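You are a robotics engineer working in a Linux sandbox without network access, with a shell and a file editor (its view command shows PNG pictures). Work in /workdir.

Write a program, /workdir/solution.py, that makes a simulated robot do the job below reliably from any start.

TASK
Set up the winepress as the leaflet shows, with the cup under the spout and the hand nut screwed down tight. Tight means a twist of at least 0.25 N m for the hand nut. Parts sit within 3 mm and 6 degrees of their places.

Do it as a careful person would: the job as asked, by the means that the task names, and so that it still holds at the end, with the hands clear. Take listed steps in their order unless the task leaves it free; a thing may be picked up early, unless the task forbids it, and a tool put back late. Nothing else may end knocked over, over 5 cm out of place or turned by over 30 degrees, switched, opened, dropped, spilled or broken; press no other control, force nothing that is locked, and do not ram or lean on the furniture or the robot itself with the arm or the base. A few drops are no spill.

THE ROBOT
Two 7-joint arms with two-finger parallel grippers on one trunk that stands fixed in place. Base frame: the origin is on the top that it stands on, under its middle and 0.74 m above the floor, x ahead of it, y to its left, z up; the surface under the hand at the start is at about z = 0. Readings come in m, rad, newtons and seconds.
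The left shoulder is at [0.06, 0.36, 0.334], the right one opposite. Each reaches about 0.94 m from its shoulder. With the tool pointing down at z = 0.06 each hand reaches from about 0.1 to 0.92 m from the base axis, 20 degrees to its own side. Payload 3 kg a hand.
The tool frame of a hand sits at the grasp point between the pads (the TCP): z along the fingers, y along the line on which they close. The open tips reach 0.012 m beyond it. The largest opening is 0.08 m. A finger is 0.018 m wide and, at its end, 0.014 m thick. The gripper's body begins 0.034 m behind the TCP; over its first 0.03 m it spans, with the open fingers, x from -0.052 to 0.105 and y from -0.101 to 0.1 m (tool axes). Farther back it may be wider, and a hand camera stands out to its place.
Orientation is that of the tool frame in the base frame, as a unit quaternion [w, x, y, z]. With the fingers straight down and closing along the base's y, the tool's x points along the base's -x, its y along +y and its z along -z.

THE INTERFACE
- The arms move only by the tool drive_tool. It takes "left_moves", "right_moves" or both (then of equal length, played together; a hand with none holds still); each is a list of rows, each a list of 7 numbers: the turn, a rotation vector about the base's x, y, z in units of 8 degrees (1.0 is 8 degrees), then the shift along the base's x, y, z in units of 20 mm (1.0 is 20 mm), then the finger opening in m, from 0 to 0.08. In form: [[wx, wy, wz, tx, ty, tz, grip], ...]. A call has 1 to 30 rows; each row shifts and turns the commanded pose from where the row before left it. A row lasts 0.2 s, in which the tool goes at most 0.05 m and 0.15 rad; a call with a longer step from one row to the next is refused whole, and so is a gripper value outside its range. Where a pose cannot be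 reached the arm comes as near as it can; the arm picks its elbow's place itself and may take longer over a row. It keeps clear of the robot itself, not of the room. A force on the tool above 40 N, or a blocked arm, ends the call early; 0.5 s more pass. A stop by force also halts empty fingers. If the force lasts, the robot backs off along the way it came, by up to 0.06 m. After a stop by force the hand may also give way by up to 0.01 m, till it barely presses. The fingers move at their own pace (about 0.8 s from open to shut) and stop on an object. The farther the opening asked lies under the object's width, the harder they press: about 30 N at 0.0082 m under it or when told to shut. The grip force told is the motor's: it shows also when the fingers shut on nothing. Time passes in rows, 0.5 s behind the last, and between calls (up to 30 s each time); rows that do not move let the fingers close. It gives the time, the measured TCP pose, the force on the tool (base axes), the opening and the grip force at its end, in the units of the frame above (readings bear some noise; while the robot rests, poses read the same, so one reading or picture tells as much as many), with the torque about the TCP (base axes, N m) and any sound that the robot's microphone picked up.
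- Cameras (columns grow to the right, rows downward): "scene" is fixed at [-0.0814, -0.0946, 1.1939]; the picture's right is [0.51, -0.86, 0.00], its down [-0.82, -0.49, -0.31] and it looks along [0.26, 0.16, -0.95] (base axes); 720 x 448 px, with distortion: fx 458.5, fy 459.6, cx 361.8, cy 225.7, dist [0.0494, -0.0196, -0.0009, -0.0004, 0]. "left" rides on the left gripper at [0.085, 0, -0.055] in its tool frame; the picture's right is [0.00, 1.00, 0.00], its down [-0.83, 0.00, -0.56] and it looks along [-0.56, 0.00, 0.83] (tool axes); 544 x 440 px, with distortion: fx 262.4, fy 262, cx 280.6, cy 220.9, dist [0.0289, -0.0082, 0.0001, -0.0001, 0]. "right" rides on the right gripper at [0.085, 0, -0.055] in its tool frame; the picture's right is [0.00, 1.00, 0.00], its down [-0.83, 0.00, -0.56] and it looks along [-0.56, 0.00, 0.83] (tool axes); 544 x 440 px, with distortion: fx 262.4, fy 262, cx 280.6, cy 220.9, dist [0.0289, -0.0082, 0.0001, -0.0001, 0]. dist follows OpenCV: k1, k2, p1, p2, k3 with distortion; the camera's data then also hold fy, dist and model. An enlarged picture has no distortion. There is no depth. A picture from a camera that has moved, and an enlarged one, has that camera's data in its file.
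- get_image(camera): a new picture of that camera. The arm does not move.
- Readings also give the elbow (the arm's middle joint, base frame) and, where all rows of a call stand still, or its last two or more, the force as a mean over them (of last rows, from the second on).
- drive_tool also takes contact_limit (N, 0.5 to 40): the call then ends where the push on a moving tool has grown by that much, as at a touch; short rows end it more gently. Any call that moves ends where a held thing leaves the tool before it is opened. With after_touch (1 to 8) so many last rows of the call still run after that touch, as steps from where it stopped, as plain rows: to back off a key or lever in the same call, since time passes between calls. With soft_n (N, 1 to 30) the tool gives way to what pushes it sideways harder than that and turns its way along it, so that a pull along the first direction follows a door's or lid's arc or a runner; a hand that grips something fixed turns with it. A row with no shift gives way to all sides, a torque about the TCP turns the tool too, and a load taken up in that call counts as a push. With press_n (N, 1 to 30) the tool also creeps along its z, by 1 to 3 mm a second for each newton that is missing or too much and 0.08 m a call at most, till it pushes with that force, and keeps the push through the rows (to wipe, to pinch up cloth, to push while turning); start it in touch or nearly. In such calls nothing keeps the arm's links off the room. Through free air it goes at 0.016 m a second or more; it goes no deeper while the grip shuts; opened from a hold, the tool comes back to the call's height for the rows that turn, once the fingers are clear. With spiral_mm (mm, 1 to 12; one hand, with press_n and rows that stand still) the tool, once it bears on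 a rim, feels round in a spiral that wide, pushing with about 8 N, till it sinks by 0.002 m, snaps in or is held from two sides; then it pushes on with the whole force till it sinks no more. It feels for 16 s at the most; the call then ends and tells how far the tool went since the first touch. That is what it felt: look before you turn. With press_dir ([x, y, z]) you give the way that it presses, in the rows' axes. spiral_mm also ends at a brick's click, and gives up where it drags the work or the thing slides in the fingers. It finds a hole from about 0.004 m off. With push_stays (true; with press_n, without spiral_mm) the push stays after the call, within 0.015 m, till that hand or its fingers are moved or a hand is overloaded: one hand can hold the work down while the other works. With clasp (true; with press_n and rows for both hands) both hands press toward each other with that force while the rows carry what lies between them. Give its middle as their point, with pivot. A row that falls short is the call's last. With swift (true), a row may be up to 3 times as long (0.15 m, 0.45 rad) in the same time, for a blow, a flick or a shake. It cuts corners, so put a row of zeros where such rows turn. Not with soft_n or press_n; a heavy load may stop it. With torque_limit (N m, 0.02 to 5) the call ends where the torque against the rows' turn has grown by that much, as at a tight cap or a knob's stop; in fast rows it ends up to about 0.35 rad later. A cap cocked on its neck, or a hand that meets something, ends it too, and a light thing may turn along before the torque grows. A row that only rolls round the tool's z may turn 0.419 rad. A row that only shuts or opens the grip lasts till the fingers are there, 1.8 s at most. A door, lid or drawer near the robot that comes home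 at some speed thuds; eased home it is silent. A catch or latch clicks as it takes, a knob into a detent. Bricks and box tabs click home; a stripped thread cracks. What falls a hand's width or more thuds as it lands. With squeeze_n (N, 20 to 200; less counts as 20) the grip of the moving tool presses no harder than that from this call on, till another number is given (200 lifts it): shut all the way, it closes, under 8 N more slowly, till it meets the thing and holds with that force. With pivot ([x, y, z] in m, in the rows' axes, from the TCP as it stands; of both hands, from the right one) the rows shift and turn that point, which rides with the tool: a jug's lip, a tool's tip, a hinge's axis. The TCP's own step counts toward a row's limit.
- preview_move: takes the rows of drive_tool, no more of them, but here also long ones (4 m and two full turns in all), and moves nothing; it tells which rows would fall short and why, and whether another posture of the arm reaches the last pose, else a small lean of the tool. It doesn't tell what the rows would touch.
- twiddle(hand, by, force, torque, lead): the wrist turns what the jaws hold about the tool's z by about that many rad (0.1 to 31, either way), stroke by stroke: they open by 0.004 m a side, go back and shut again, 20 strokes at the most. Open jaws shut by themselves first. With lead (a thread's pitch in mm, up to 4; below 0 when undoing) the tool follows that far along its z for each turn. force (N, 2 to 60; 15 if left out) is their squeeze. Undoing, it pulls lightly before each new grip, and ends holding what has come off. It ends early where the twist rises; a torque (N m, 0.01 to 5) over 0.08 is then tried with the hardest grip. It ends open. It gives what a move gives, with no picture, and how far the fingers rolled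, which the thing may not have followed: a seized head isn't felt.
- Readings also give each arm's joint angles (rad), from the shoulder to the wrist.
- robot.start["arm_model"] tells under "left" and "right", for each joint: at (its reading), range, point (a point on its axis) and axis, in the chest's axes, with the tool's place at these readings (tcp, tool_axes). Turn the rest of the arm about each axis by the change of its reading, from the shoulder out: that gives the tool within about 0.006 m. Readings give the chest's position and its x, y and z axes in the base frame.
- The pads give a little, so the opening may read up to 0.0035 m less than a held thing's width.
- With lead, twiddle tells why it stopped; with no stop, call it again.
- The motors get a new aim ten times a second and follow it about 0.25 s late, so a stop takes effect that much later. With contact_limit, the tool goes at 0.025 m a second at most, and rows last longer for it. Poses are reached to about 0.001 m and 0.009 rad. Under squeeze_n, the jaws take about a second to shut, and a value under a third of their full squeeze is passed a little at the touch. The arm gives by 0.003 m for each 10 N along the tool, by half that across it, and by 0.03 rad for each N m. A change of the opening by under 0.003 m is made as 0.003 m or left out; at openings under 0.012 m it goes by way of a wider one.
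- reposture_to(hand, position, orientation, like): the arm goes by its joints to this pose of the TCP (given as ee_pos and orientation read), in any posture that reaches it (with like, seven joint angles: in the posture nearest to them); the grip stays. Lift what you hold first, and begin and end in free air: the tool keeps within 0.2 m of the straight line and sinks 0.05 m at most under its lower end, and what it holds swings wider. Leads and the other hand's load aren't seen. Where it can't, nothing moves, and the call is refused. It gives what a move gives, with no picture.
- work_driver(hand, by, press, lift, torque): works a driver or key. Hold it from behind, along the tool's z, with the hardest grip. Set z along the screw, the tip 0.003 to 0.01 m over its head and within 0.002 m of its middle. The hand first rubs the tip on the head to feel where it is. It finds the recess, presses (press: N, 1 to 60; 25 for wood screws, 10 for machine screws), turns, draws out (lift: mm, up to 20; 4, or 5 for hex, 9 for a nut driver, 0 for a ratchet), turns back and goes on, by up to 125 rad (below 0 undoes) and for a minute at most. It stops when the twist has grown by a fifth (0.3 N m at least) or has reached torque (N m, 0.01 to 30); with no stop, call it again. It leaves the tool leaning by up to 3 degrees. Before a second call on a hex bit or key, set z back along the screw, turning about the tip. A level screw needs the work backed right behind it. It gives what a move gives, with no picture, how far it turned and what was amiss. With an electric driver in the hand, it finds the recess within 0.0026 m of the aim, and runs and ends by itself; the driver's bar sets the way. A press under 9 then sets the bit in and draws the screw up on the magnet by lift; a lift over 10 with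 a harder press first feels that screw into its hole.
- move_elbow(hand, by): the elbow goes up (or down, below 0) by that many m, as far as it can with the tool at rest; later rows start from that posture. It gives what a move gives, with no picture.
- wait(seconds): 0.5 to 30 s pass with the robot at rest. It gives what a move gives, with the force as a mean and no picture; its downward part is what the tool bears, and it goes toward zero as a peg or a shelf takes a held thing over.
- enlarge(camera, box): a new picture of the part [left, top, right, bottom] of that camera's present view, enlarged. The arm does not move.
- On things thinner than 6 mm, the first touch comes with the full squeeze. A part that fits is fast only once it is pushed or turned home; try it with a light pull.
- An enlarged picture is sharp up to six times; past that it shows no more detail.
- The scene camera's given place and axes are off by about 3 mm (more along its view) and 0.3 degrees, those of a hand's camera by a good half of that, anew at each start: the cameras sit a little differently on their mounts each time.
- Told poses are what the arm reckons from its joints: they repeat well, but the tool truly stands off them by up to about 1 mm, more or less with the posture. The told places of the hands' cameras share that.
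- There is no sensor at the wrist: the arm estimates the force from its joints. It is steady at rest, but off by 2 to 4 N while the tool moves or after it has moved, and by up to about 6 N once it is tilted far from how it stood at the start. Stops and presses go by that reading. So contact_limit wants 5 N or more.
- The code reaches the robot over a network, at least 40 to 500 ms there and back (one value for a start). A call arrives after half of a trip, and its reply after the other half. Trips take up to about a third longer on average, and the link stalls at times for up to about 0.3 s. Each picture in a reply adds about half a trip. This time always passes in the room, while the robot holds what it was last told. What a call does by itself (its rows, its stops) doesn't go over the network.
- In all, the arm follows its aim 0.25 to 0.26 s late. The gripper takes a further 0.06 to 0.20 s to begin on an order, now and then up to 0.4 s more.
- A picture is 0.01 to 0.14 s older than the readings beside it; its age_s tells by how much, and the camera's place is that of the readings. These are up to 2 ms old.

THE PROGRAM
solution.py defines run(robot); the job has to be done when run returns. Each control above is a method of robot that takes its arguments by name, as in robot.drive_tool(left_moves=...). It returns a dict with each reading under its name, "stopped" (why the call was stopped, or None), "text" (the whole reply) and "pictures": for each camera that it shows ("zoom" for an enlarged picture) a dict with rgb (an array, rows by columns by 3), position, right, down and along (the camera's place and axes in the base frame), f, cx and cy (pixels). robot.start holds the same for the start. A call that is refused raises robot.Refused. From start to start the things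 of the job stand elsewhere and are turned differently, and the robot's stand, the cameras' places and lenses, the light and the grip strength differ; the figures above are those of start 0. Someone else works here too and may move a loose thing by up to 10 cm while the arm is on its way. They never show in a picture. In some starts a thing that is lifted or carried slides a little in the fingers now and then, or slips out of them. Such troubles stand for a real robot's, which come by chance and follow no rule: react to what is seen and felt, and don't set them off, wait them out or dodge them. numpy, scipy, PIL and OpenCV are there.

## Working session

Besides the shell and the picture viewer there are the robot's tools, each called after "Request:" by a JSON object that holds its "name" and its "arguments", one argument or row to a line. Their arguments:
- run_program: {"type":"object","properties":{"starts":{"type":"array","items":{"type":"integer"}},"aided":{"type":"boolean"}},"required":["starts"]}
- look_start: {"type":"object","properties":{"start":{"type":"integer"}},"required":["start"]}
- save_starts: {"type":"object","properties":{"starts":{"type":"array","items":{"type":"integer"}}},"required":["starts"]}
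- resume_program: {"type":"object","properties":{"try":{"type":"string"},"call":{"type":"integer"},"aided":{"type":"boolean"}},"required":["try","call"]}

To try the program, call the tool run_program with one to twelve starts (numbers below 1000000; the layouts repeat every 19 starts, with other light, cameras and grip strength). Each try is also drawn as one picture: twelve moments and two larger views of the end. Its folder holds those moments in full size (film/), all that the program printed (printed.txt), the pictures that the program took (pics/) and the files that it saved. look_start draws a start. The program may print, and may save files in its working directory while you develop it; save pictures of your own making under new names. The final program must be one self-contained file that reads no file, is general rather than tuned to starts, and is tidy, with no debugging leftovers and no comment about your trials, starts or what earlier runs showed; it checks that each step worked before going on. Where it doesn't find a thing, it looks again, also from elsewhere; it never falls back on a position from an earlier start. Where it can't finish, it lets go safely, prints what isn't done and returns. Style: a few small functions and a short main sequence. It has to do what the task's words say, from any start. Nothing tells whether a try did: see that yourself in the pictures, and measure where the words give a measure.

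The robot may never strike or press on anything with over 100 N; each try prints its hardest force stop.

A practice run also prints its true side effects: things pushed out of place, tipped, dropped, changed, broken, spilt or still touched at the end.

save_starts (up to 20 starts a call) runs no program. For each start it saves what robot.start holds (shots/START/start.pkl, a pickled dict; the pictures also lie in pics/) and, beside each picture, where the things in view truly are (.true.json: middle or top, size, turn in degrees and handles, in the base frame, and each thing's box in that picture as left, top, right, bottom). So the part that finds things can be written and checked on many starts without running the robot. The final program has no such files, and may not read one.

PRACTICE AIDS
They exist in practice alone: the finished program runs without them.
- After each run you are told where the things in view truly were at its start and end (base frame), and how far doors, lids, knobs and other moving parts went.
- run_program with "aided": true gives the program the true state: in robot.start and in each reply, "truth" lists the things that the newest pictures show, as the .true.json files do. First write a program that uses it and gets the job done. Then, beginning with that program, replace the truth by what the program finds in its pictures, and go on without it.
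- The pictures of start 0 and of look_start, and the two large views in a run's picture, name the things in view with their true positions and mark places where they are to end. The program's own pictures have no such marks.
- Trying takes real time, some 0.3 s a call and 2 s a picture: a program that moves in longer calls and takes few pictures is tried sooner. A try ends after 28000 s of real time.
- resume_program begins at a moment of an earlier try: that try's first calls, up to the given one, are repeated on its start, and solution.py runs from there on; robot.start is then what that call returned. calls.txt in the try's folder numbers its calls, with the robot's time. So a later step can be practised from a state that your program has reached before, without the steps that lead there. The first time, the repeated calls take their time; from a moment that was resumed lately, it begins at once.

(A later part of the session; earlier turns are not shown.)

```bash
cd /workdir; ls; ls src dev; cat src/a_geom.py
```

```text
dev
my
pics
runs
shots
solution.py
src
start0
dev:
base.py
e1.py
e2.py
e3.py
e4.py
e5.py
e6.py
e7.py
e8.py
kin.py
lib.py
meas.py
mont.py
t1.py
t10.py
t11.py
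t2.py
t3.py
t4.py
t5.py
t6.py
t7.py
t8.py
t9.py
t_ledge.py
t_wall.py

src:
a_geom.py
b_vis.py
c_find.py
d_parts.py
e_arm.py
"""Sets up the winepress: cup, half boards, two layers of blocks, plate, washer and hand nut.

Lengths are in metres, angles in radians, and poses are 4 x 4 matrices in the base frame.
"""
from dataclasses import dataclass
from functools import cached_property
from itertools import product

import cv2
import numpy as np
from scipy import ndimage
from scipy.optimize import least_squares
from scipy.sparse.csgraph import shortest_path
from scipy.spatial import ConvexHull, cKDTree
from scipy.spatial.transform import Rotation

MM = 0.001
DEG = np.pi / 180
UP = np.array([0.0, 0.0, 1.0])
HANDS = ("left", "right")


# ---------------------------------------------------------------- poses and shapes

def frame(position=(0, 0, 0), turn=(0, 0, 0)):
    pose = np.eye(4)
    pose[:3, :3], pose[:3, 3] = Rotation.from_rotvec(turn).as_matrix(), position
    return pose


def flat(x=0.0, y=0.0, z=0.0, yaw=0.0):
    return frame((x, y, z), (0, 0, yaw))


def tool(x, y, z, yaw=0.0, lean=0.0):
    """A hand that points down; its wrist leans toward the yaw's heading, away from its camera."""
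    return flat(x, y, z, yaw) @ frame(turn=(0, np.pi + lean, 0))


def shifted(pose, by):
    return frame(by) @ pose


def apply(pose, points):
    return points @ pose[:3, :3].T + pose[:3, 3]


def inverse(pose):
    return np.linalg.inv(pose)


def yaw_of(pose):
    return np.arctan2(pose[1, 0], pose[0, 0])


def turn_between(a, b):
    return Rotation.from_matrix(b[:3, :3] @ a[:3, :3].T).as_rotvec()


def gap(a, b):
    return np.linalg.norm(a[:3, 3] - b[:3, 3])


def tilt_of(pose):
    return np.arccos(np.clip(pose[2, 2], -1, 1))


def unit(vectors):
    return vectors / (np.linalg.norm(vectors, axis=-1, keepdims=True) + 1e-12)


def box(x0, x1, y0, y1, z0, z1):
    """Corners of a box; like the other building blocks it takes millimetres."""
    return np.array(list(product((x0, x1), (y0, y1), (z0, z1)))) * MM


def circle(radius, z, x=0.0, y=0.0, start=0.0, end=2 * np.pi, count=49):
    angle = np.linspace(start, end, count)
    return np.c_[x + radius * np.cos(angle), y + radius * np.sin(angle), np.full(count, z)] * MM


def disc(radius, z0, z1, **where):
    return np.r_[circle(radius, z0, **where), circle(radius, z1, **where)]


def around(solid, count):
    return [apply(flat(yaw=2 * np.pi * i / count), solid) for i in range(count)]


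def mirrored(solid):
    return [solid, solid * (-1, 1, 1)]


def spaced(a, b, step):
    count = max(1, round(np.linalg.norm(b - a) / step))
    return a + (np.arange(count)[:, None] + 0.5) / count * (b - a)


class Shape:
    """A union of convex solids, with points along its edges and along the lines drawn on it."""

    def __init__(self, solids, lines=(), step=1.5 * MM):
        hulls = [ConvexHull(solid) for solid in solids]
        self.planes = [np.unique(hull.equations.round(7), axis=0) for hull in hulls]
        self.solids, self.corners = solids, np.concatenate(solids)
        self.middle = (self.corners.min(0) + self.corners.max(0)) / 2
        self.radius = np.linalg.norm(self.corners - self.middle, axis=1).max()
        rows = []
        for hull in hulls:
            for i, k in np.argwhere(hull.neighbors > np.arange(len(hull.neighbors))[:, None]):
                faces = hull.equations[[i, hull.neighbors[i, k]], :3]
                if faces[0] @ faces[1] < 0.9999:
                    a, b = hull.points[np.delete(hull.simplices[i], k)]
                    rows += [(point, unit(b - a), *faces) for point in spaced(a, b, step)]
        rows = np.array(rows)
        point, one, other = rows[:, 0], rows[:, 2], rows[:, 3]
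        sides = (one - other, other - one, one + other)
        filled = sum(self.distance(point + 0.3 * MM * unit(side)) < -0.1 * MM for side in sides)
        self.sharp = (one * other).sum(1) < 0.85
        keep = np.where(self.sharp, filled % 2 == 0, filled == 0)
        drawn = [(point, unit(b - a), (0, 0, 0), (0, 0, 0))
                 for line in lines for a, b in zip(line, line[1:]) for point in spaced(a, b, step)]
        self.edges = np.concatenate([rows[keep], np.reshape(drawn, (-1, 4, 3))])
        self.sharp = np.r_[self.sharp[keep], np.ones(len(drawn), bool)]

    @cached_property
    def skin(self):
        """About sixty points spread over the edges."""
        return self.edges[::len(self.edges) // 60 + 1, 0]

    def distance(self, points):
        """A lower bound of each point's distance from the shape, negative inside."""
        return np.min([(points @ planes[:, :3].T + planes[:, 3]).max(-1) for planes in self.planes], axis=0)

    def hides(self, eye, points, margin=-0.1 * MM):
        """Which points cannot be seen from the eye because the shape is in the way."""
        hidden = np.zeros(len(points), bool)
        for planes in self.planes:
            height = points @ planes[:, :3].T + planes[:, 3] - margin
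            slope = (eye - points) @ planes[:, :3].T
            crossing = -height / np.where(np.abs(slope) < 1e-12, 1e-12, slope)
            enters = np.where(slope < 0, crossing, 0).max(1)
            hidden |= np.maximum(enters, 0) < np.minimum(np.where(slope < 0, 1, crossing).min(1), 1)
        return hidden

    def outline(self, eye):
        """Points and directions of the edges that show from the eye."""
        point, along, one, other = self.edges.transpose(1, 0, 2)
        front, back = (((eye - point) * face).sum(1) >= 0 for face in (one, other))
        shows = np.flatnonzero(np.where(self.sharp, front | back, front != back))
        shows = shows[~self.hides(eye, point[shows])]
        return point[shows], along[shows]


def line(*points):
    return np.array(points) * MM


PRESS = Shape(
    [box(-114.6, 193.3, -104.3, 104.3, 0, 12), disc(99.6, 61.6, 81.2), box(95, 131, -10.8, 10.8, 60, 72),
     disc(77.8, 84.5, 96), disc(66.7, 96, 140), *around(box(68.8, 76.6, -9.9, 9.9, 96, 164.8), 20),
     np.r_[disc(8, 139, 245), circle(6, 247)]],
    [circle(32.2, 12, x=146.4), circle(34, 12, x=146.4), circle(95, 81.2), circle(77.8, 138.6), circle(77.8, 151.2)],
    step=3 * MM)
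HALF_BOARD = Shape(
    [disc(66.3, 0, 14, start=0.0377, end=np.pi - 0.0377, count=33),
     np.r_[box(-19, 19, 26.5, 40.5, 14, 25), box(-16, 16, 26.5, 40.5, 25, 30)],
     *mirrored(np.r_[box(41.4, 50, 7.5, 29.5, 14, 14), box(44, 50, 7.5, 29.5, 14, 20)])],
    [circle(9.5, 14, start=0.27, end=np.pi - 0.27, count=13)])
BLOCK = Shape(
    [box(-50, 50, -10, 10, 3, 23),
     *[np.r_[box(*wide, -10, 10, low, low), box(*narrow, -10, 10, high, high)]
       for wide, narrow in (((-19.3, 19.3), (-17.7, 17.7)), ((40.7, 50), (42.5, 50)), ((-40.7, -50), (-42.5, -50)))
       for low, high in ((3, 0), (23, 26))]])
PLATE = Shape([disc(43, 0, 6.5), disc(18, 6.5, 21)], [circle(8.8, 21)])
WASHER = Shape([disc(18, 0, 7)], [circle(10, 7)])
PEG_REST = Shape([box(-30, 30, -30, 30, 0, 2), disc(7, 2, 13)])
NUT = Shape([disc(24, 0, 24), *around(np.r_[disc(5.8, 2, 22, x=22.6, count=17), disc(4.2, 0, 24, x=22.6, count=17)], 6)],
            [circle(8.5, 24)])
CUP = Shape([np.r_[circle(28, 0), disc(29, 2, 40)]], [circle(29, 38.2)])
LEAFLET = Shape(
    [np.r_[box(-210, 210, -96, -94, 3, 3), box(-210, 210, 52.4, 54.4, 265, 266)]],
    [line((50, -90.6, 14), (152, -90.6, 14), (152, -57.6, 72.5), (50, -57.6, 72.5), (50, -90.6, 14))], step=6 * MM)
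FINGER = Shape([box(-9, 9, 0, 15, -6, 12), np.r_[box(-9, 9, 7, 15, -6, -6), box(-11, 11, 12, 27, -40, -25)]], step=5 * MM)
PRESS_BULK = Shape([box(-115, 194, -105, 105, 0, 17), disc(101, 12, 82, count=25), box(95, 131, -11, 11, 60, 72),
                    disc(79, 82, 165, count=25), disc(8.5, 165, 247, count=9)], step=1)
LEAFLET_BULK = Shape([np.r_[box(-210, 210, -96, 96, 0, 3), box(-210, 210, 52, 56, 265, 266)]], step=1)
WALL = Shape([box(0, 300, -1500, 1500, -100, 1500)], step=1)
ARM_BASE = Shape([disc(85, 0, 400, count=13), box(-160, 80, -100, 100, 0, 40)], step=1)
POLE = Shape([disc(55, 0, 70, count=13), box(-110, 75, -30, 30, 60, 130), box(-250, 45, -35, 35, 100, 1100)], step=1)
```

```bash
cd /workdir; cat src/b_vis.py src/c_find.py
```

```text
# ---------------------------------------------------------------- pictures

TABLE_TINT = np.array([5.0, 0.06, 0.17])
TABLE_COLOUR = (-0.1, -0.01, 0.01), (0.6, 0.05, 0.05)
WALL_COLOUR = (-0.6, -0.23, 0.07), (0.8, 0.07, 0.15)
POMACE_COLOUR = (-1.2, 0.5, -0.6), (0.6, 0.3, 0.25)


@dataclass(eq=False)
class Thing:
    shape: Shape
    pose: np.ndarray
    score: float = 1.0

    @property
    def middle(self):
        return apply(self.pose, self.shape.middle)

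    def distance(self, points):
        return self.shape.distance(apply(inverse(self.pose), points))

    def hides(self, eye, points, margin=0.5 * MM):
        back = inverse(self.pose)
        return self.shape.hides(apply(back, eye), apply(back, points), margin)


def camera_pose(data):
    pose = np.eye(4)
    pose[:3] = np.transpose([data[key] for key in ("right", "down", "along", "position")])
    return pose


class Picture:
    """An undistorted picture, the camera's pose, and the things known to block its view."""

    def __init__(self, data, pose, blockers=()):
        self.data, self.pose, self.eye, self.blockers = data, pose, pose[:3, 3], list(blockers)
        self.focus, self.centre = data["f"], np.array([data["cx"], data["cy"]])
        self.rgb = np.asarray(data["rgb"], np.float32)
        self.size = np.array(self.rgb.shape[1::-1])

    def relative_to(self, origin):
        """The same picture, with all places told in that frame."""
        back = inverse(origin)
        return Picture(self.data, back @ self.pose, [Thing(each.shape, back @ each.pose) for each in self.blockers])

    def project(self, points):
        local = (points - self.eye) @ self.pose[:3, :3]
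        return self.centre + self.focus * local[..., :2] / np.maximum(local[..., 2:], 1e-4)

    def covers(self, pixels, border=3):
        return ((pixels >= border) & (pixels < self.size - 1 - border)).all(-1)

    def pixels_per_metre(self, point):
        return self.focus / ((point - self.eye) @ self.pose[:3, 2])

    def shows(self, points, others=()):
        seen = self.covers(self.project(points))
        for thing in [*self.blockers, *others]:
            seen[seen] = ~thing.hides(self.eye, points[seen])
        return seen

    def has_good_view(self, thing, others=(), share=0.95):
        line_of_sight = self.eye - thing.middle
        return (np.linalg.norm(line_of_sight) < 0.8 and unit(line_of_sight)[2] > 0.45
                and self.shows(apply(thing.pose, thing.shape.corners), others).mean() >= share)

    def edges_of(self, thing, others=()):
        """The thing's edge points in view (in its own frame), and their normals in the picture."""
        local, along = thing.shape.outline(apply(inverse(thing.pose), self.eye))
        points = apply(thing.pose, local)
        run = self.project(apply(thing.pose, local + 0.1 * MM * along)) - self.project(points)
        seen = self.shows(points, others)
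        return local[seen], unit(run[seen])[:, ::-1] * (1, -1)

    def slopes(self, blur):
        smooth = cv2.GaussianBlur(np.sqrt(self.rgb + 10), (0, 0), blur)
        return [cv2.Sobel(smooth, cv2.CV_32F, *way) * (blur / 8) for way in ((1, 0), (0, 1))]

    def mask(self, things):
        mask = np.zeros(self.rgb.shape[:2], np.uint8)
        for thing in things:
            for solid in thing.shape.solids:
                points = apply(thing.pose, solid)
                points = points[(points - self.eye) @ self.pose[:3, 2] > 0.01]
                if len(points) > 2:
                    cv2.fillConvexPoly(mask, cv2.convexHull(self.project(points).round().astype(np.int32)), 1)
        return mask

    @cached_property
    def tints(self):
        """Brightness, red over green and green over blue, each against the table's own."""
        red, green, blue = np.log(cv2.GaussianBlur(self.rgb, (0, 0), 0.7) + 3).transpose(2, 0, 1)
        tints = np.dstack([green, red - green, green - blue])
        beige = (np.abs(tints - TABLE_TINT) < (0.7, 0.09, 0.1)).all(-1)
        return tints - (np.median(tints[beige], axis=0) if beige.mean() > 0.03 else TABLE_TINT)

    def likeness(self, colour):
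        usual, spread = colour
        return np.exp(-0.5 * (np.square((self.tints - usual) / spread).sum(-1) / 2) ** 2).astype(np.float32)


def sample(image, pixels):
    pixels = pixels.astype(np.float32)
    return cv2.remap(image, pixels[..., 0], pixels[..., 1], cv2.INTER_LINEAR, borderMode=cv2.BORDER_REPLICATE)


def edge_strength(slopes, pixels, normals):
    """How clearly an edge runs through the pixels, square to the normals; from 0 to 1."""
    sx, sy = (sample(slope, pixels) for slope in slopes)
    nx, ny = normals[:, None, :1], normals[:, None, 1:]
    across, aslant = (np.linalg.norm(part, axis=-1) for part in (sx * nx + sy * ny, sx * ny - sy * nx))
    strength = np.maximum(across - aslant, 0)
    return strength / (strength + 0.25)


def search(picture, thing, reach, yaws=(0,), others=(), grain=1.5 * MM):
    """The level shift and turn of the thing at which its edges meet the picture's best."""
    slopes = picture.slopes(max(1.0, 0.6 * grain * picture.pixels_per_metre(thing.middle)))
    steps = np.arange(-round(reach / grain), round(reach / grain) + 1) * grain
    shifts = np.array([(x, y, 0) for x, y in product(steps, steps) if np.hypot(x, y) <= reach + grain / 2])
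    best = Thing(thing.shape, thing.pose, 0.0)
    for yaw in yaws:
        pose = frame(thing.middle) @ flat(yaw=yaw) @ frame(-thing.middle) @ thing.pose
        local, normals = picture.edges_of(Thing(thing.shape, pose), others)
        if len(local) < 20:
            continue
        thin = slice(None, None, len(local) // 250 + 1)
        pixels = picture.project(apply(pose, local[thin])[:, None] + shifts)
        scores = (edge_strength(slopes, pixels, normals[thin]) * picture.covers(pixels)).mean(0)
        if scores.max() > best.score:
            best = Thing(thing.shape, shifted(pose, shifts[scores.argmax()]), scores.max())
    return best


def nearest_edges(slopes, pixels, normals, spread):
    """For each point, the distance along its normal to a near and clear edge, and how clear that is."""
    steps = np.arange(-np.ceil(2.5 * spread), np.ceil(2.5 * spread) + 1)
    profile = edge_strength(slopes, pixels[:, None] + steps[:, None] * normals[:, None], normals)
    before, peak, after = profile[:, :-2], profile[:, 1:-1], profile[:, 2:]
    merit = peak * ((peak >= before) & (peak > after)) * np.exp(-0.5 * (steps[1:-1] / spread) ** 2)
    at = np.arange(len(pixels)), merit.argmax(1)
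    fraction = 0.5 * (before - after)[at] / np.minimum((before + after - 2 * peak)[at], -1e-6)
    return steps[1:-1][at[1]] + np.clip(fraction, -0.5, 0.5), peak[at] * (merit[at] > 0)


def fit(picture, thing, slack, others=(), reach=2 * MM):
    """Refines a pose on the picture's edges.

    slack tells how far it may well be off: along the base's x, y, z, then about them.
    The score is the share of the thing's edges that the picture bears out.
    """
    slopes, scale = picture.slopes(1.0), picture.pixels_per_metre(thing.middle)
    change, stiffness, pose = np.zeros(6), np.diag(1 / np.square(slack)), thing.pose
    for i, spread in enumerate(np.geomspace(max(2.0, reach * scale), 1.5, 8).tolist() + [1.5] * 2):
        if i % 4 == 0:
            local, normals = picture.edges_of(Thing(thing.shape, pose), others)
            if len(local) < 20:
                return Thing(thing.shape, pose, 0.0)
        points = apply(pose, local)
        pixels = picture.project(points)
        miss, clear = nearest_edges(slopes, pixels, normals, spread)
        pull = np.stack([((picture.project(points + 1e-5 * axis) - pixels) * normals).sum(1) / 1e-5
                         for axis in np.eye(3)], axis=1)
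        effect = np.c_[pull, np.cross(points - apply(pose, thing.shape.middle), pull)]
        step = np.zeros(6)
        for _ in range(4):
            weight = (clear / spread / (1 + ((miss - effect @ step) / (0.6 * spread)) ** 2)) ** 2 * 200 / len(miss)
            step = np.linalg.solve(effect.T * weight @ effect + stiffness,
                                   effect.T @ (weight * miss) - stiffness @ change)
        change += step
        pose = frame(thing.middle + change[:3], change[3:]) @ frame(-thing.middle) @ thing.pose
    return Thing(thing.shape, pose, np.mean((np.abs(miss) < max(1.5, 0.35 * MM * scale)) & (clear > 0.25)))


# ---------------------------------------------------------------- finding things

STANDING = [30 * MM, 30 * MM, 0.3 * MM, 0.1 * DEG, 0.1 * DEG, 20 * DEG]
GRID = np.stack(np.meshgrid(np.arange(-0.2, 1.1, 0.004), np.arange(-0.9, 0.9, 0.004), indexing="ij"), -1)


def from_above(picture, image, z):
    """The image's values on GRID at that height; zero where the picture does not reach."""
    pixels = picture.project(np.dstack([GRID, np.full(GRID.shape[:2], z)]))
    return sample(image, pixels) * picture.covers(pixels)


def peaks(values, width, least):
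    """The places on GRID where the smoothed values peak, the highest first."""
    smooth = cv2.GaussianBlur(values.astype(np.float32), (0, 0), width / 0.004)
    found = (smooth > least) & (smooth == ndimage.maximum_filter(smooth, 11))
    return GRID[found][np.argsort(-smooth[found])]


def find_wall(pictures):
    """A frame on the table's far edge, where the green wall begins, with x into the wall."""
    green, border, rise = [], [], []
    for picture in pictures:
        wall = cv2.GaussianBlur(from_above(picture, picture.likeness(WALL_COLOUR), 0), (0, 0), 1.5)
        table = ndimage.binary_dilation(from_above(picture, picture.likeness(TABLE_COLOUR), 0) > 0.2, iterations=5)
        slope = np.dstack(np.gradient(wall))
        steep = table & (np.linalg.norm(slope, axis=-1) > 0.03)
        green.append(GRID[wall > 0.6]), border.append(GRID[steep]), rise.append(slope[steep])
    green, border, rise = (np.concatenate(each) for each in (green, border, rise))
    bounds, best = np.arange(0.3, 1.3, 0.004), (15, None)
    for yaw in np.arange(-80, 80, 0.5) * DEG:
        way = np.array([np.cos(yaw), np.sin(yaw)])
        edge = np.histogram(border @ way, bounds, weights=(rise @ way) * (unit(rise) @ way > 0.9))[0]
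        merit = np.convolve(edge, (1, 2, 1), "same") - 0.01 * np.searchsorted(np.sort(green @ way), bounds[1:] - 0.02)
        if merit.max() > best[0]:
            best = merit.max(), flat(yaw=yaw) @ flat(x=bounds[merit.argmax()])
    return best[1]


def find_press(picture):
    for spot in peaks(from_above(picture, picture.likeness(POMACE_COLOUR), 0.14), 0.04, 0.25)[:1]:
        basket = search(picture, Thing(PRESS, flat(*spot)), 0.04, np.arange(0, 18, 3) * DEG, grain=3 * MM)
        basket = fit(picture, basket, STANDING, reach=3 * MM)
        return max((fit(picture, Thing(PRESS, basket.pose @ flat(yaw=stave * 18 * DEG)), STANDING)
                    for stave in range(20)), key=lambda thing: thing.score)
    return Thing(PRESS, flat(), 0.0)


def find_leaflet(picture, wall, others):
    """It stands along the wall. The score counts edges out of view as missing."""
    best = Thing(LEAFLET, flat(), 0.0)
    for along in np.arange(-1.1, 1.1, 0.08):
        guess = Thing(LEAFLET, wall @ flat(-0.14, along, 0, -90 * DEG))
        if len(picture.edges_of(guess, others)[0]) > 60:
            found = fit(picture, search(picture, guess, 0.06, np.arange(-9, 10, 3) * DEG, others, 6 * MM),
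                        STANDING, others, 6 * MM)
            found.score *= len(picture.edges_of(found, others)[0]) / len(LEAFLET.outline(np.array([0, -1, 1]))[0])
            best = max(best, found, key=lambda thing: thing.score)
    return best


def refit(picture, thing, reach, swing=0.0, others=()):
    """Finds a standing thing again, within that reach and swing of where it is thought to be."""
    yaws = np.linspace(-swing, swing, 2 * round(swing / (5 * DEG)) + 1)
    return fit(picture, search(picture, thing, reach, yaws, others, max(1.5 * MM, reach / 10)), STANDING, others)


def guesses(picture, kind, known):
    """Poses on the table, outside the known things, at which a part of that kind may be."""
    table = cv2.erode((picture.likeness(TABLE_COLOUR) > 0.5).astype(np.uint8), np.ones((7, 7)))
    if table.any():
        cv2.fillConvexPoly(table, cv2.convexHull(cv2.findNonZero(table)), 1)
    free = table > cv2.dilate(picture.mask([*picture.blockers, *known]), np.ones((5, 5)))
    tinted = from_above(picture, picture.likeness(kind.colour) * free, 0.015)
    yaws = np.arange(0, 360 / kind.turns, 8) * DEG if kind.turns else [0]
    for spot in peaks(tinted, 0.3 * kind.shape.radius, 0.15)[:8]:
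        for stance in kind.stances:
            guess = Thing(kind.shape, flat(*(spot - apply(stance, kind.shape.middle)[:2])) @ stance)
            if picture.has_good_view(guess, known, 0.5):
                guess = search(picture, guess, 0.012 + 0.3 * kind.shape.radius, yaws, known, 2.5 * MM)
                yield fit(picture, guess, STANDING, known, 3 * MM)
```

```bash
cd /workdir; cat src/d_parts.py src/e_arm.py; cat dev/lib.py
```

```text
# ---------------------------------------------------------------- the parts and their seats

@dataclass(eq=False)
class Kind:
    """A kind of loose part. turns: in how many turns about its axis it looks the same (0: in any)."""
    name: str
    shape: Shape
    count: int
    colour: tuple
    turns: int
    width: float
    stances: tuple = (flat(),)

    def same_poses(self, pose):
        count = self.turns or 24
        return [pose @ flat(yaw=2 * np.pi * i / count) for i in range(count)]


PLATES = Kind("pressure plate", PLATE, 1, ((-1.3, -0.02, -0.1), (0.35, 0.05, 0.06)), 0, 0.036)
NUTS = Kind("hand nut", NUT, 1, ((-0.75, 0.68, -0.02), (0.5, 0.2, 0.1)), 6, 0.05)
HALF_BOARDS = Kind("half board", HALF_BOARD, 2, ((-0.2, 0.22, 0.28), (0.22, 0.05, 0.08)), 1, 0.014)
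BLOCKS = Kind("block", BLOCK, 4, ((-0.7, 0.28, 0.2), (0.35, 0.09, 0.14)), 2, 0.02)
WASHERS = Kind("washer", WASHER, 1, ((-0.2, 0.17, 0.56), (0.4, 0.08, 0.13)), 0, 0.036, (flat(z=0.008),))
CUPS = Kind("cup", CUP, 1, ((-0.4, -0.02, -0.09), (0.4, 0.035, 0.045)), 0, 0.058)
KINDS = (PLATES, NUTS, HALF_BOARDS, BLOCKS, WASHERS, CUPS)


@dataclass(eq=False)
class Step:
    """A step of the leaflet.

    seats: where the parts go, in the press's frame (x from the spindle toward the spout).
    grasps: poses of the hand in the part's frame that leave it room at the seat.
    way: offsets from the seat through which the part comes in; it is aligned at the last one.
    """
    name: str
    kind: Kind
    seats: list
    grasps: list
    way: list
    play: float = 6 * MM


STEPS = [
    Step("cup under the spout", CUPS, [flat(0.1464, 0, 0.012, np.pi)],
         [tool(0, 0, 0.029, lean=-25 * DEG), tool(0, 0, 0.029, np.pi, 45 * DEG)],
         [(-0.07, 0, 0.09), (-0.055, 0, 0.003), (0, 0, 0.003)], 14 * MM),
    Step("half boards", HALF_BOARDS, [flat(z=0.14), flat(z=0.14, yaw=np.pi)],
         [tool(0.014, 0.0335, 0.0295, 0, 30 * DEG), tool(-0.014, 0.0335, 0.0295, np.pi, 30 * DEG)],
         [(0, 0.02, 0.125), (0, 0.02, 0.034), (0, 0.002, 0.032)], 5 * MM),
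    Step("lower blocks", BLOCKS, [flat(0.03, 0, 0.154, np.pi / 2), flat(-0.03, 0, 0.154, np.pi / 2)],
         [tool(0.049, 0, 0.0272, lean=20 * DEG), tool(0.0505, 0, 0.025)],
         [(0, 0, 0.115), (0, 0, 0.024)]),
    Step("upper blocks", BLOCKS, [flat(0, 0.03, 0.174), flat(0, -0.03, 0.174)],
         [tool(0.034, 0, 0.023, lean=20 * DEG), tool(0.04, 0, 0.021)],
         [(0, 0, 0.095), (0, 0, 0.015)]),
    Step("pressure plate", PLATES, [flat(z=0.2)], [tool(0, 0, 0.021)], [(0, 0, 0.085), (0, 0, 0.053)], 12 * MM),
    Step("washer", WASHERS, [flat(z=0.221)], [tool(0, 0, 0.012)], [(0, 0, 0.065), (0, 0, 0.032)], 12 * MM),
    Step("hand nut", NUTS, [flat(z=0.238)], [tool(0, 0, 0.017, 30 * DEG)], [(0, 0, 0.05), (0, 0, 0.015)], 14 * MM),
]
NUT_DOWN = flat(z=0.228)


# ---------------------------------------------------------------- the arms

EASY = np.array([0, -0.3, 0, 2.3, 0, 1.2, -0.8])
PARKED = np.array([-0.5, -1.0, 0, 2.2, 0, 1.94, -0.3])
CAMERA = frame((0.085, 0, -0.055), (0, -34.17 * DEG, 0)) @ flat(yaw=np.pi / 2)
HAND_SPHERES = np.array(
    [(0, y, z, 21) for y in range(-82, 83, 20) for z in (-54, -85)]
    + [(-36, 0, -57, 21), (-36, 0, -70, 21), (88, 0, -61, 24), (55, 0, -79, 14), (0, 0, -130, 48), (0, 0, -185, 52),
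       (0, 62, -130, 28), (0, -62, -130, 28)]) * MM
FINGER_SPHERES = np.array([(3, 7.5, 4.5, 7.5), (-3, 7.5, 4.5, 7.5), (0, 9, -7, 9), (0, 16, -22, 12)]) * MM


def fingers(pose, opening):
    return [Thing(FINGER, pose @ flat(yaw=yaw) @ flat(y=opening / 2)) for yaw in (0, np.pi)]


def aimed(orientation, target, distance):
    """The hand's pose, turned like the one given, that puts the target in the middle of its camera's view."""
    return shifted(orientation, target - apply(orientation @ CAMERA, distance * UP))


class Arm:
    """An arm's kinematics, for many postures at once."""

    def __init__(self, start, hand):
        model, chest = start["arm_model"][hand], np.array(start["chest position"])
        self.at, self.limits = np.array(model["at"]), np.transpose(model["range"])
        self.points, self.axes = model["point"] + chest, unit(np.array(model["axis"], float))
        self.tool = frame(model["tcp"] + chest, Rotation.from_matrix(np.transpose(model["tool_axes"])).as_rotvec())

    def forward(self, postures):
        """The hand's poses, and each joint's place and axis."""
        turn, shift, points, axes = np.tile(np.eye(3), (len(postures), 1, 1)), 0, [], []
        for point, axis, angle in zip(self.points, self.axes, (postures - self.at).T):
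            points.append(turn @ point + shift), axes.append(turn @ axis)
            turn = turn @ Rotation.from_rotvec(angle[:, None] * axis).as_matrix()
            shift = points[-1] - turn @ point
        poses = np.tile(np.eye(4), (len(postures), 1, 1))
        poses[:, :3, :3], poses[:, :3, 3] = turn, shift
        return poses @ self.tool, np.stack(points, 1), np.stack(axes, 1)

    def solve(self, postures, goals, rounds, ease=0.0):
        """Postures near the given ones that reach the goals, and by how much they miss them."""
        for left in range(rounds, -1, -1):
            poses, points, axes = self.forward(postures)
            turn = Rotation.from_matrix(goals[:, :3, :3] @ poses[:, :3, :3].transpose(0, 2, 1)).as_rotvec()
            miss = np.c_[goals[:, :3, 3] - poses[:, :3, 3], turn]
            if not left:
                return postures, np.abs(miss).max(1)
            moves = np.concatenate([np.cross(axes, poses[:, None, :3, 3] - points), axes], 2)
            undo = moves @ np.linalg.inv(moves.transpose(0, 2, 1) @ moves + 1e-4 * np.eye(6))
            low, high = np.maximum(0.5 - np.abs(postures[None] - self.limits[:, None]), 0)
            wish = (ease if left > 4 else 0) * ((EASY - postures) * (0, 0.2, 1, 0, 1, 0.2, 0.1) + 8 * (low - high))
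            step = wish + (undo @ (miss - (wish[:, None] @ moves)[:, 0])[..., None])[..., 0]
            postures = np.clip(postures + step / np.maximum(1, np.abs(step).max(1, keepdims=True) / 0.3), *self.limits)

    def postures_for(self, goals, swivel):
        side, reach = np.sign(self.axes[0, 2]), goals[:, :2, 3] - self.points[0, :2]
        heading, yaw = np.arctan2(reach[:, 1], reach[:, 0]), np.arctan2(-goals[:, 0, 1], goals[:, 1, 1])
        postures = np.tile(EASY, (len(goals), 1))
        postures[:, 0], postures[:, 2] = side * heading - swivel, swivel
        postures[:, 6] += (side * (heading - yaw) - EASY[6] + np.pi) % (2 * np.pi) - np.pi
        return self.solve(np.clip(postures, *self.limits), goals, 30, 0.15 * (swivel == 0))

    def spheres(self, postures, opening, load=None):
        """Centres and radii of spheres that wrap the arm, its hand and what that carries."""
        poses, points, axes = self.forward(postures)
        jaw = FINGER_SPHERES + (0, opening / 2, 0, 0)
        parts = [HAND_SPHERES, jaw, jaw * (1, -1, 1, 1)]
        if load:
            parts.append(np.c_[apply(load.pose, load.shape.skin), np.zeros(len(load.shape.skin))])
        hand = np.concatenate(parts)
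        shoulder, elbow, wrist, roll = points[:, 1], points[:, 3], points[:, 5], points[:, 6]
        links = [((shoulder + 3 * points[:, 2]) / 4, 0.075), (points[:, 2], 0.075), (elbow, 0.1),
                 (0.7 * elbow + 0.3 * wrist, 0.075), (wrist, 0.06), (roll - 0.11 * poses[:, :3, 2], 0.06)]
        links += [(share * elbow + (1 - share) * wrist + side * axes[:, 5], 0.058)
                  for share in (0, 0.2, 0.45) for side in (-0.06, 0.06)]
        centres = np.concatenate([hand[:, :3] @ poses[:, :3, :3].transpose(0, 2, 1) + poses[:, None, :3, 3],
                                  np.stack([centre for centre, _ in links], 1)], 1)
        return centres, np.r_[hand[:, 3], [radius for _, radius in links]]


@dataclass
class Mover:
    """Plans for one arm among obstacles, each given with the berth it wants, and the other arm's spheres."""
    arm: Arm
    opening: float
    load: Thing
    obstacles: list
    other_arm: tuple

    def clearance(self, postures, floor):
        centres, radii = self.arm.spheres(postures, self.opening, self.load)
        room = np.full(centres.shape[:2], 0.05)
        radii = np.broadcast_to(radii, room.shape)
        for thing, berth in self.obstacles:
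            near = np.linalg.norm(centres - thing.middle, axis=-1) - radii < thing.shape.radius + berth + 0.05
            room[near] = np.minimum(room[near], thing.distance(centres[near]) - radii[near] - berth)
        distance, which = cKDTree(self.other_arm[0][0]).query(centres, 3)
        room = np.minimum(room, (distance - self.other_arm[1][which]).min(-1) - radii - 0.04)
        return np.minimum(room, 5 * (centres[..., 2] - radii - floor)).min(1)

    def trace(self, postures, ways, floor=-5 * MM):
        """Follows each way in straight lines; gives how comfortable that is, or -inf where it cannot be done."""
        trail, worst = [postures], 0
        for a, b in zip(ways.transpose(1, 0, 2, 3), ways.transpose(1, 0, 2, 3)[1:]):
            count = int(np.linalg.norm((b - a)[:, :3, 3], axis=1).max() / 0.04) + 1
            for share in np.arange(1, count + 1) / count:
                goals = b.copy()
                goals[:, :3, 3] = (a + share * (b - a))[:, :3, 3]
                postures, miss = self.arm.solve(postures, goals, 3)
                trail.append(postures)
                worst = np.maximum(worst, miss)
        trail = np.array(trail)
        slack = np.minimum(trail - self.arm.limits[0] - (0, 0, 0, 0.35, 0, 0, 0), self.arm.limits[1] - trail).min((0, 2))
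        able = (worst < MM) & (slack > 0.04)
        room = np.full(len(ways), -1.0)
        if able.any():
            room[able] = self.clearance(trail[:, able].reshape(-1, 7), floor).reshape(len(trail), -1).min(0)
        comfort = np.minimum(slack / 0.3, 1) + np.minimum(room / 0.015, 1) - 0.1 * np.abs(trail[-1][:, [2, 4]]).sum(1)
        return np.where(able & (room > 0), comfort, -np.inf)

    def rate(self, ways):
        """For each way, the comfort of the best posture to begin it in, and that posture."""
        ways = np.array(ways)
        comforts, starts = np.full(len(ways), -np.inf), np.zeros((len(ways), 7))
        for swivel in (0, 0.9, -0.9):
            postures, miss = self.arm.postures_for(ways[:, 0], swivel)
            tried = np.flatnonzero((miss < MM) & (comforts < 1.5))
            if len(tried):
                comfort = self.trace(postures[tried], ways[tried])
                better = tried[comfort > comforts[tried]]
                comforts[tried], starts[better] = np.maximum(comforts[tried], comfort), postures[better]
        return comforts, starts

    def route(self, start, goal, floor):
        """Postures to go through, joint by joint, from the start to the goal; None if there is no free route."""
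        ends = np.array([start, goal] * 3)
        raised = self.arm.forward(ends)[0]
        raised[:, 2, 3] = np.maximum(raised[:, 2, 3] + np.repeat((0.05, 0.1, 0.15), 2), np.repeat((0.2, 0.33, 0.45), 2))
        folded = [np.r_[posture[0], PARKED[1:6], posture[6]] for posture in (start, goal, (start + goal) / 2)]
        nodes = np.r_[ends[:2], self.arm.solve(ends, raised, 12)[0], folded, [PARKED, EASY]]
        a, b = np.triu_indices(len(nodes), 1)
        shares = np.linspace(0, 1, 21)[:, None, None]
        room = self.clearance((nodes[a] + shares * (nodes[b] - nodes[a])).reshape(-1, 7), floor).reshape(21, -1)
        free = room.min(0) > np.minimum(0, np.where(a == 0, room[0] - MM, 0))
        cost = np.zeros((len(nodes), len(nodes)))
        cost[a, b] = free * (0.5 + np.abs(nodes[a] - nodes[b]).max(1) + 30 * np.maximum(0.03 - room, 0).sum(0))
        length, before = shortest_path(cost, directed=False, return_predecessors=True, indices=0)
        if np.isinf(length[1]):
            return None
        route = [1]
        while before[route[0]] != 0:
            route.insert(0, before[route[0]])
        return nodes[route]
import pickle,sys,glob,time
for f in sorted(glob.glob('/workdir/src/[a-z]_*.py')): exec(compile(open(f).read(),f,'exec'))
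np.set_printoptions(precision=4,suppress=True,linewidth=200)
def load(n): return pickle.load(open('/workdir/runs/'+n+'.pkl','rb'))
def pic(d,w=None):
    bl=[]
    if 'tool' in d:
        T=np.eye(4);T[:3,3],T[:3,:3]=d['tool']; bl=fingers(T,w if w is not None else d.get('grip',0.08))
    if d.get('dist') is not None:
        K=np.array([[d['f'],0,d['cx']],[0,d['fy'],d['cy']],[0,0,1]]);K2=K.copy();K2[1,1]=d['f']
        d={**d,'rgb':cv2.undistort(d['rgb'],K,np.array(d['dist'],float),None,K2)}
    return Picture(d,camera_pose(d),bl)
def draw(p,things,scale=1.5,others=(),label=None):
    im=cv2.resize(p.rgb.astype(np.uint8),None,fx=scale,fy=scale,interpolation=cv2.INTER_CUBIC)
    sl=p.slopes(1.0)
    for t in things:
        l,n=p.edges_of(t,[o for o in list(others)+list(things) if o is not t])
        if not len(l): continue
        px=p.project(apply(t.pose,l)); m,c=nearest_edges(sl,px,n,1.5)
        for (u,v),a,b in zip((px+0.5)*scale-0.5,m,c):
            cv2.circle(im,(int(u*16),int(v*16)),14,(0,255,0) if abs(a)<1.5 and b>0.25 else (0,200,255),-1,cv2.LINE_AA,4)
    if label: cv2.putText(im,label,(5,18),0,0.55,(255,255,255),2); cv2.putText(im,label,(5,18),0,0.55,(0,0,0),1)
    return im
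def sheet(ims,cols,out='/workdir/my/m.png'):
    h=max(i.shape[0] for i in ims);w=max(i.shape[1] for i in ims)
    ims=[np.pad(i,((0,h-i.shape[0]),(0,w-i.shape[1]),(0,0))) for i in ims]
    while len(ims)%cols: ims.append(ims[0]*0)
    cv2.imwrite(out,np.vstack([np.hstack(ims[i:i+cols]) for i in range(0,len(ims),cols)])[...,::-1])
def show(T): return np.r_[T[:3,3]*1000,np.degrees(Rotation.from_matrix(T[:3,:3]).as_euler('xyz'))].round(2)
SH={'half board':HALF_BOARD,'notched block':BLOCK,'pressure plate':PLATE,'thick washer':WASHER,'hand nut':NUT,'enamel cup':CUP,'peg rest':PEG_REST,'leaflet':LEAFLET}
def tpose(t):
    T=flat(t['centre'][0],t['centre'][1],t['foot_top_z'][0],t['yaw']*DEG)
    return T@frame((0,-0.0345,0)) if t['name']=='half board' else T
def tthings(tr):
    tr=tr['things'] if isinstance(tr,dict) else tr
    return [(t['name'],Thing(SH[t['name']],tpose(t))) for t in tr if t['name'] in SH]
import json
def truth0(s):
    T={}
    for c in ('scene','left','right'):
        for t in json.load(open(f'/workdir/shots/{s}/pics/000_{c}.true.json'))['things']: T[(t['name'],tuple(t['centre']))]=t
    return list(T.values())
```

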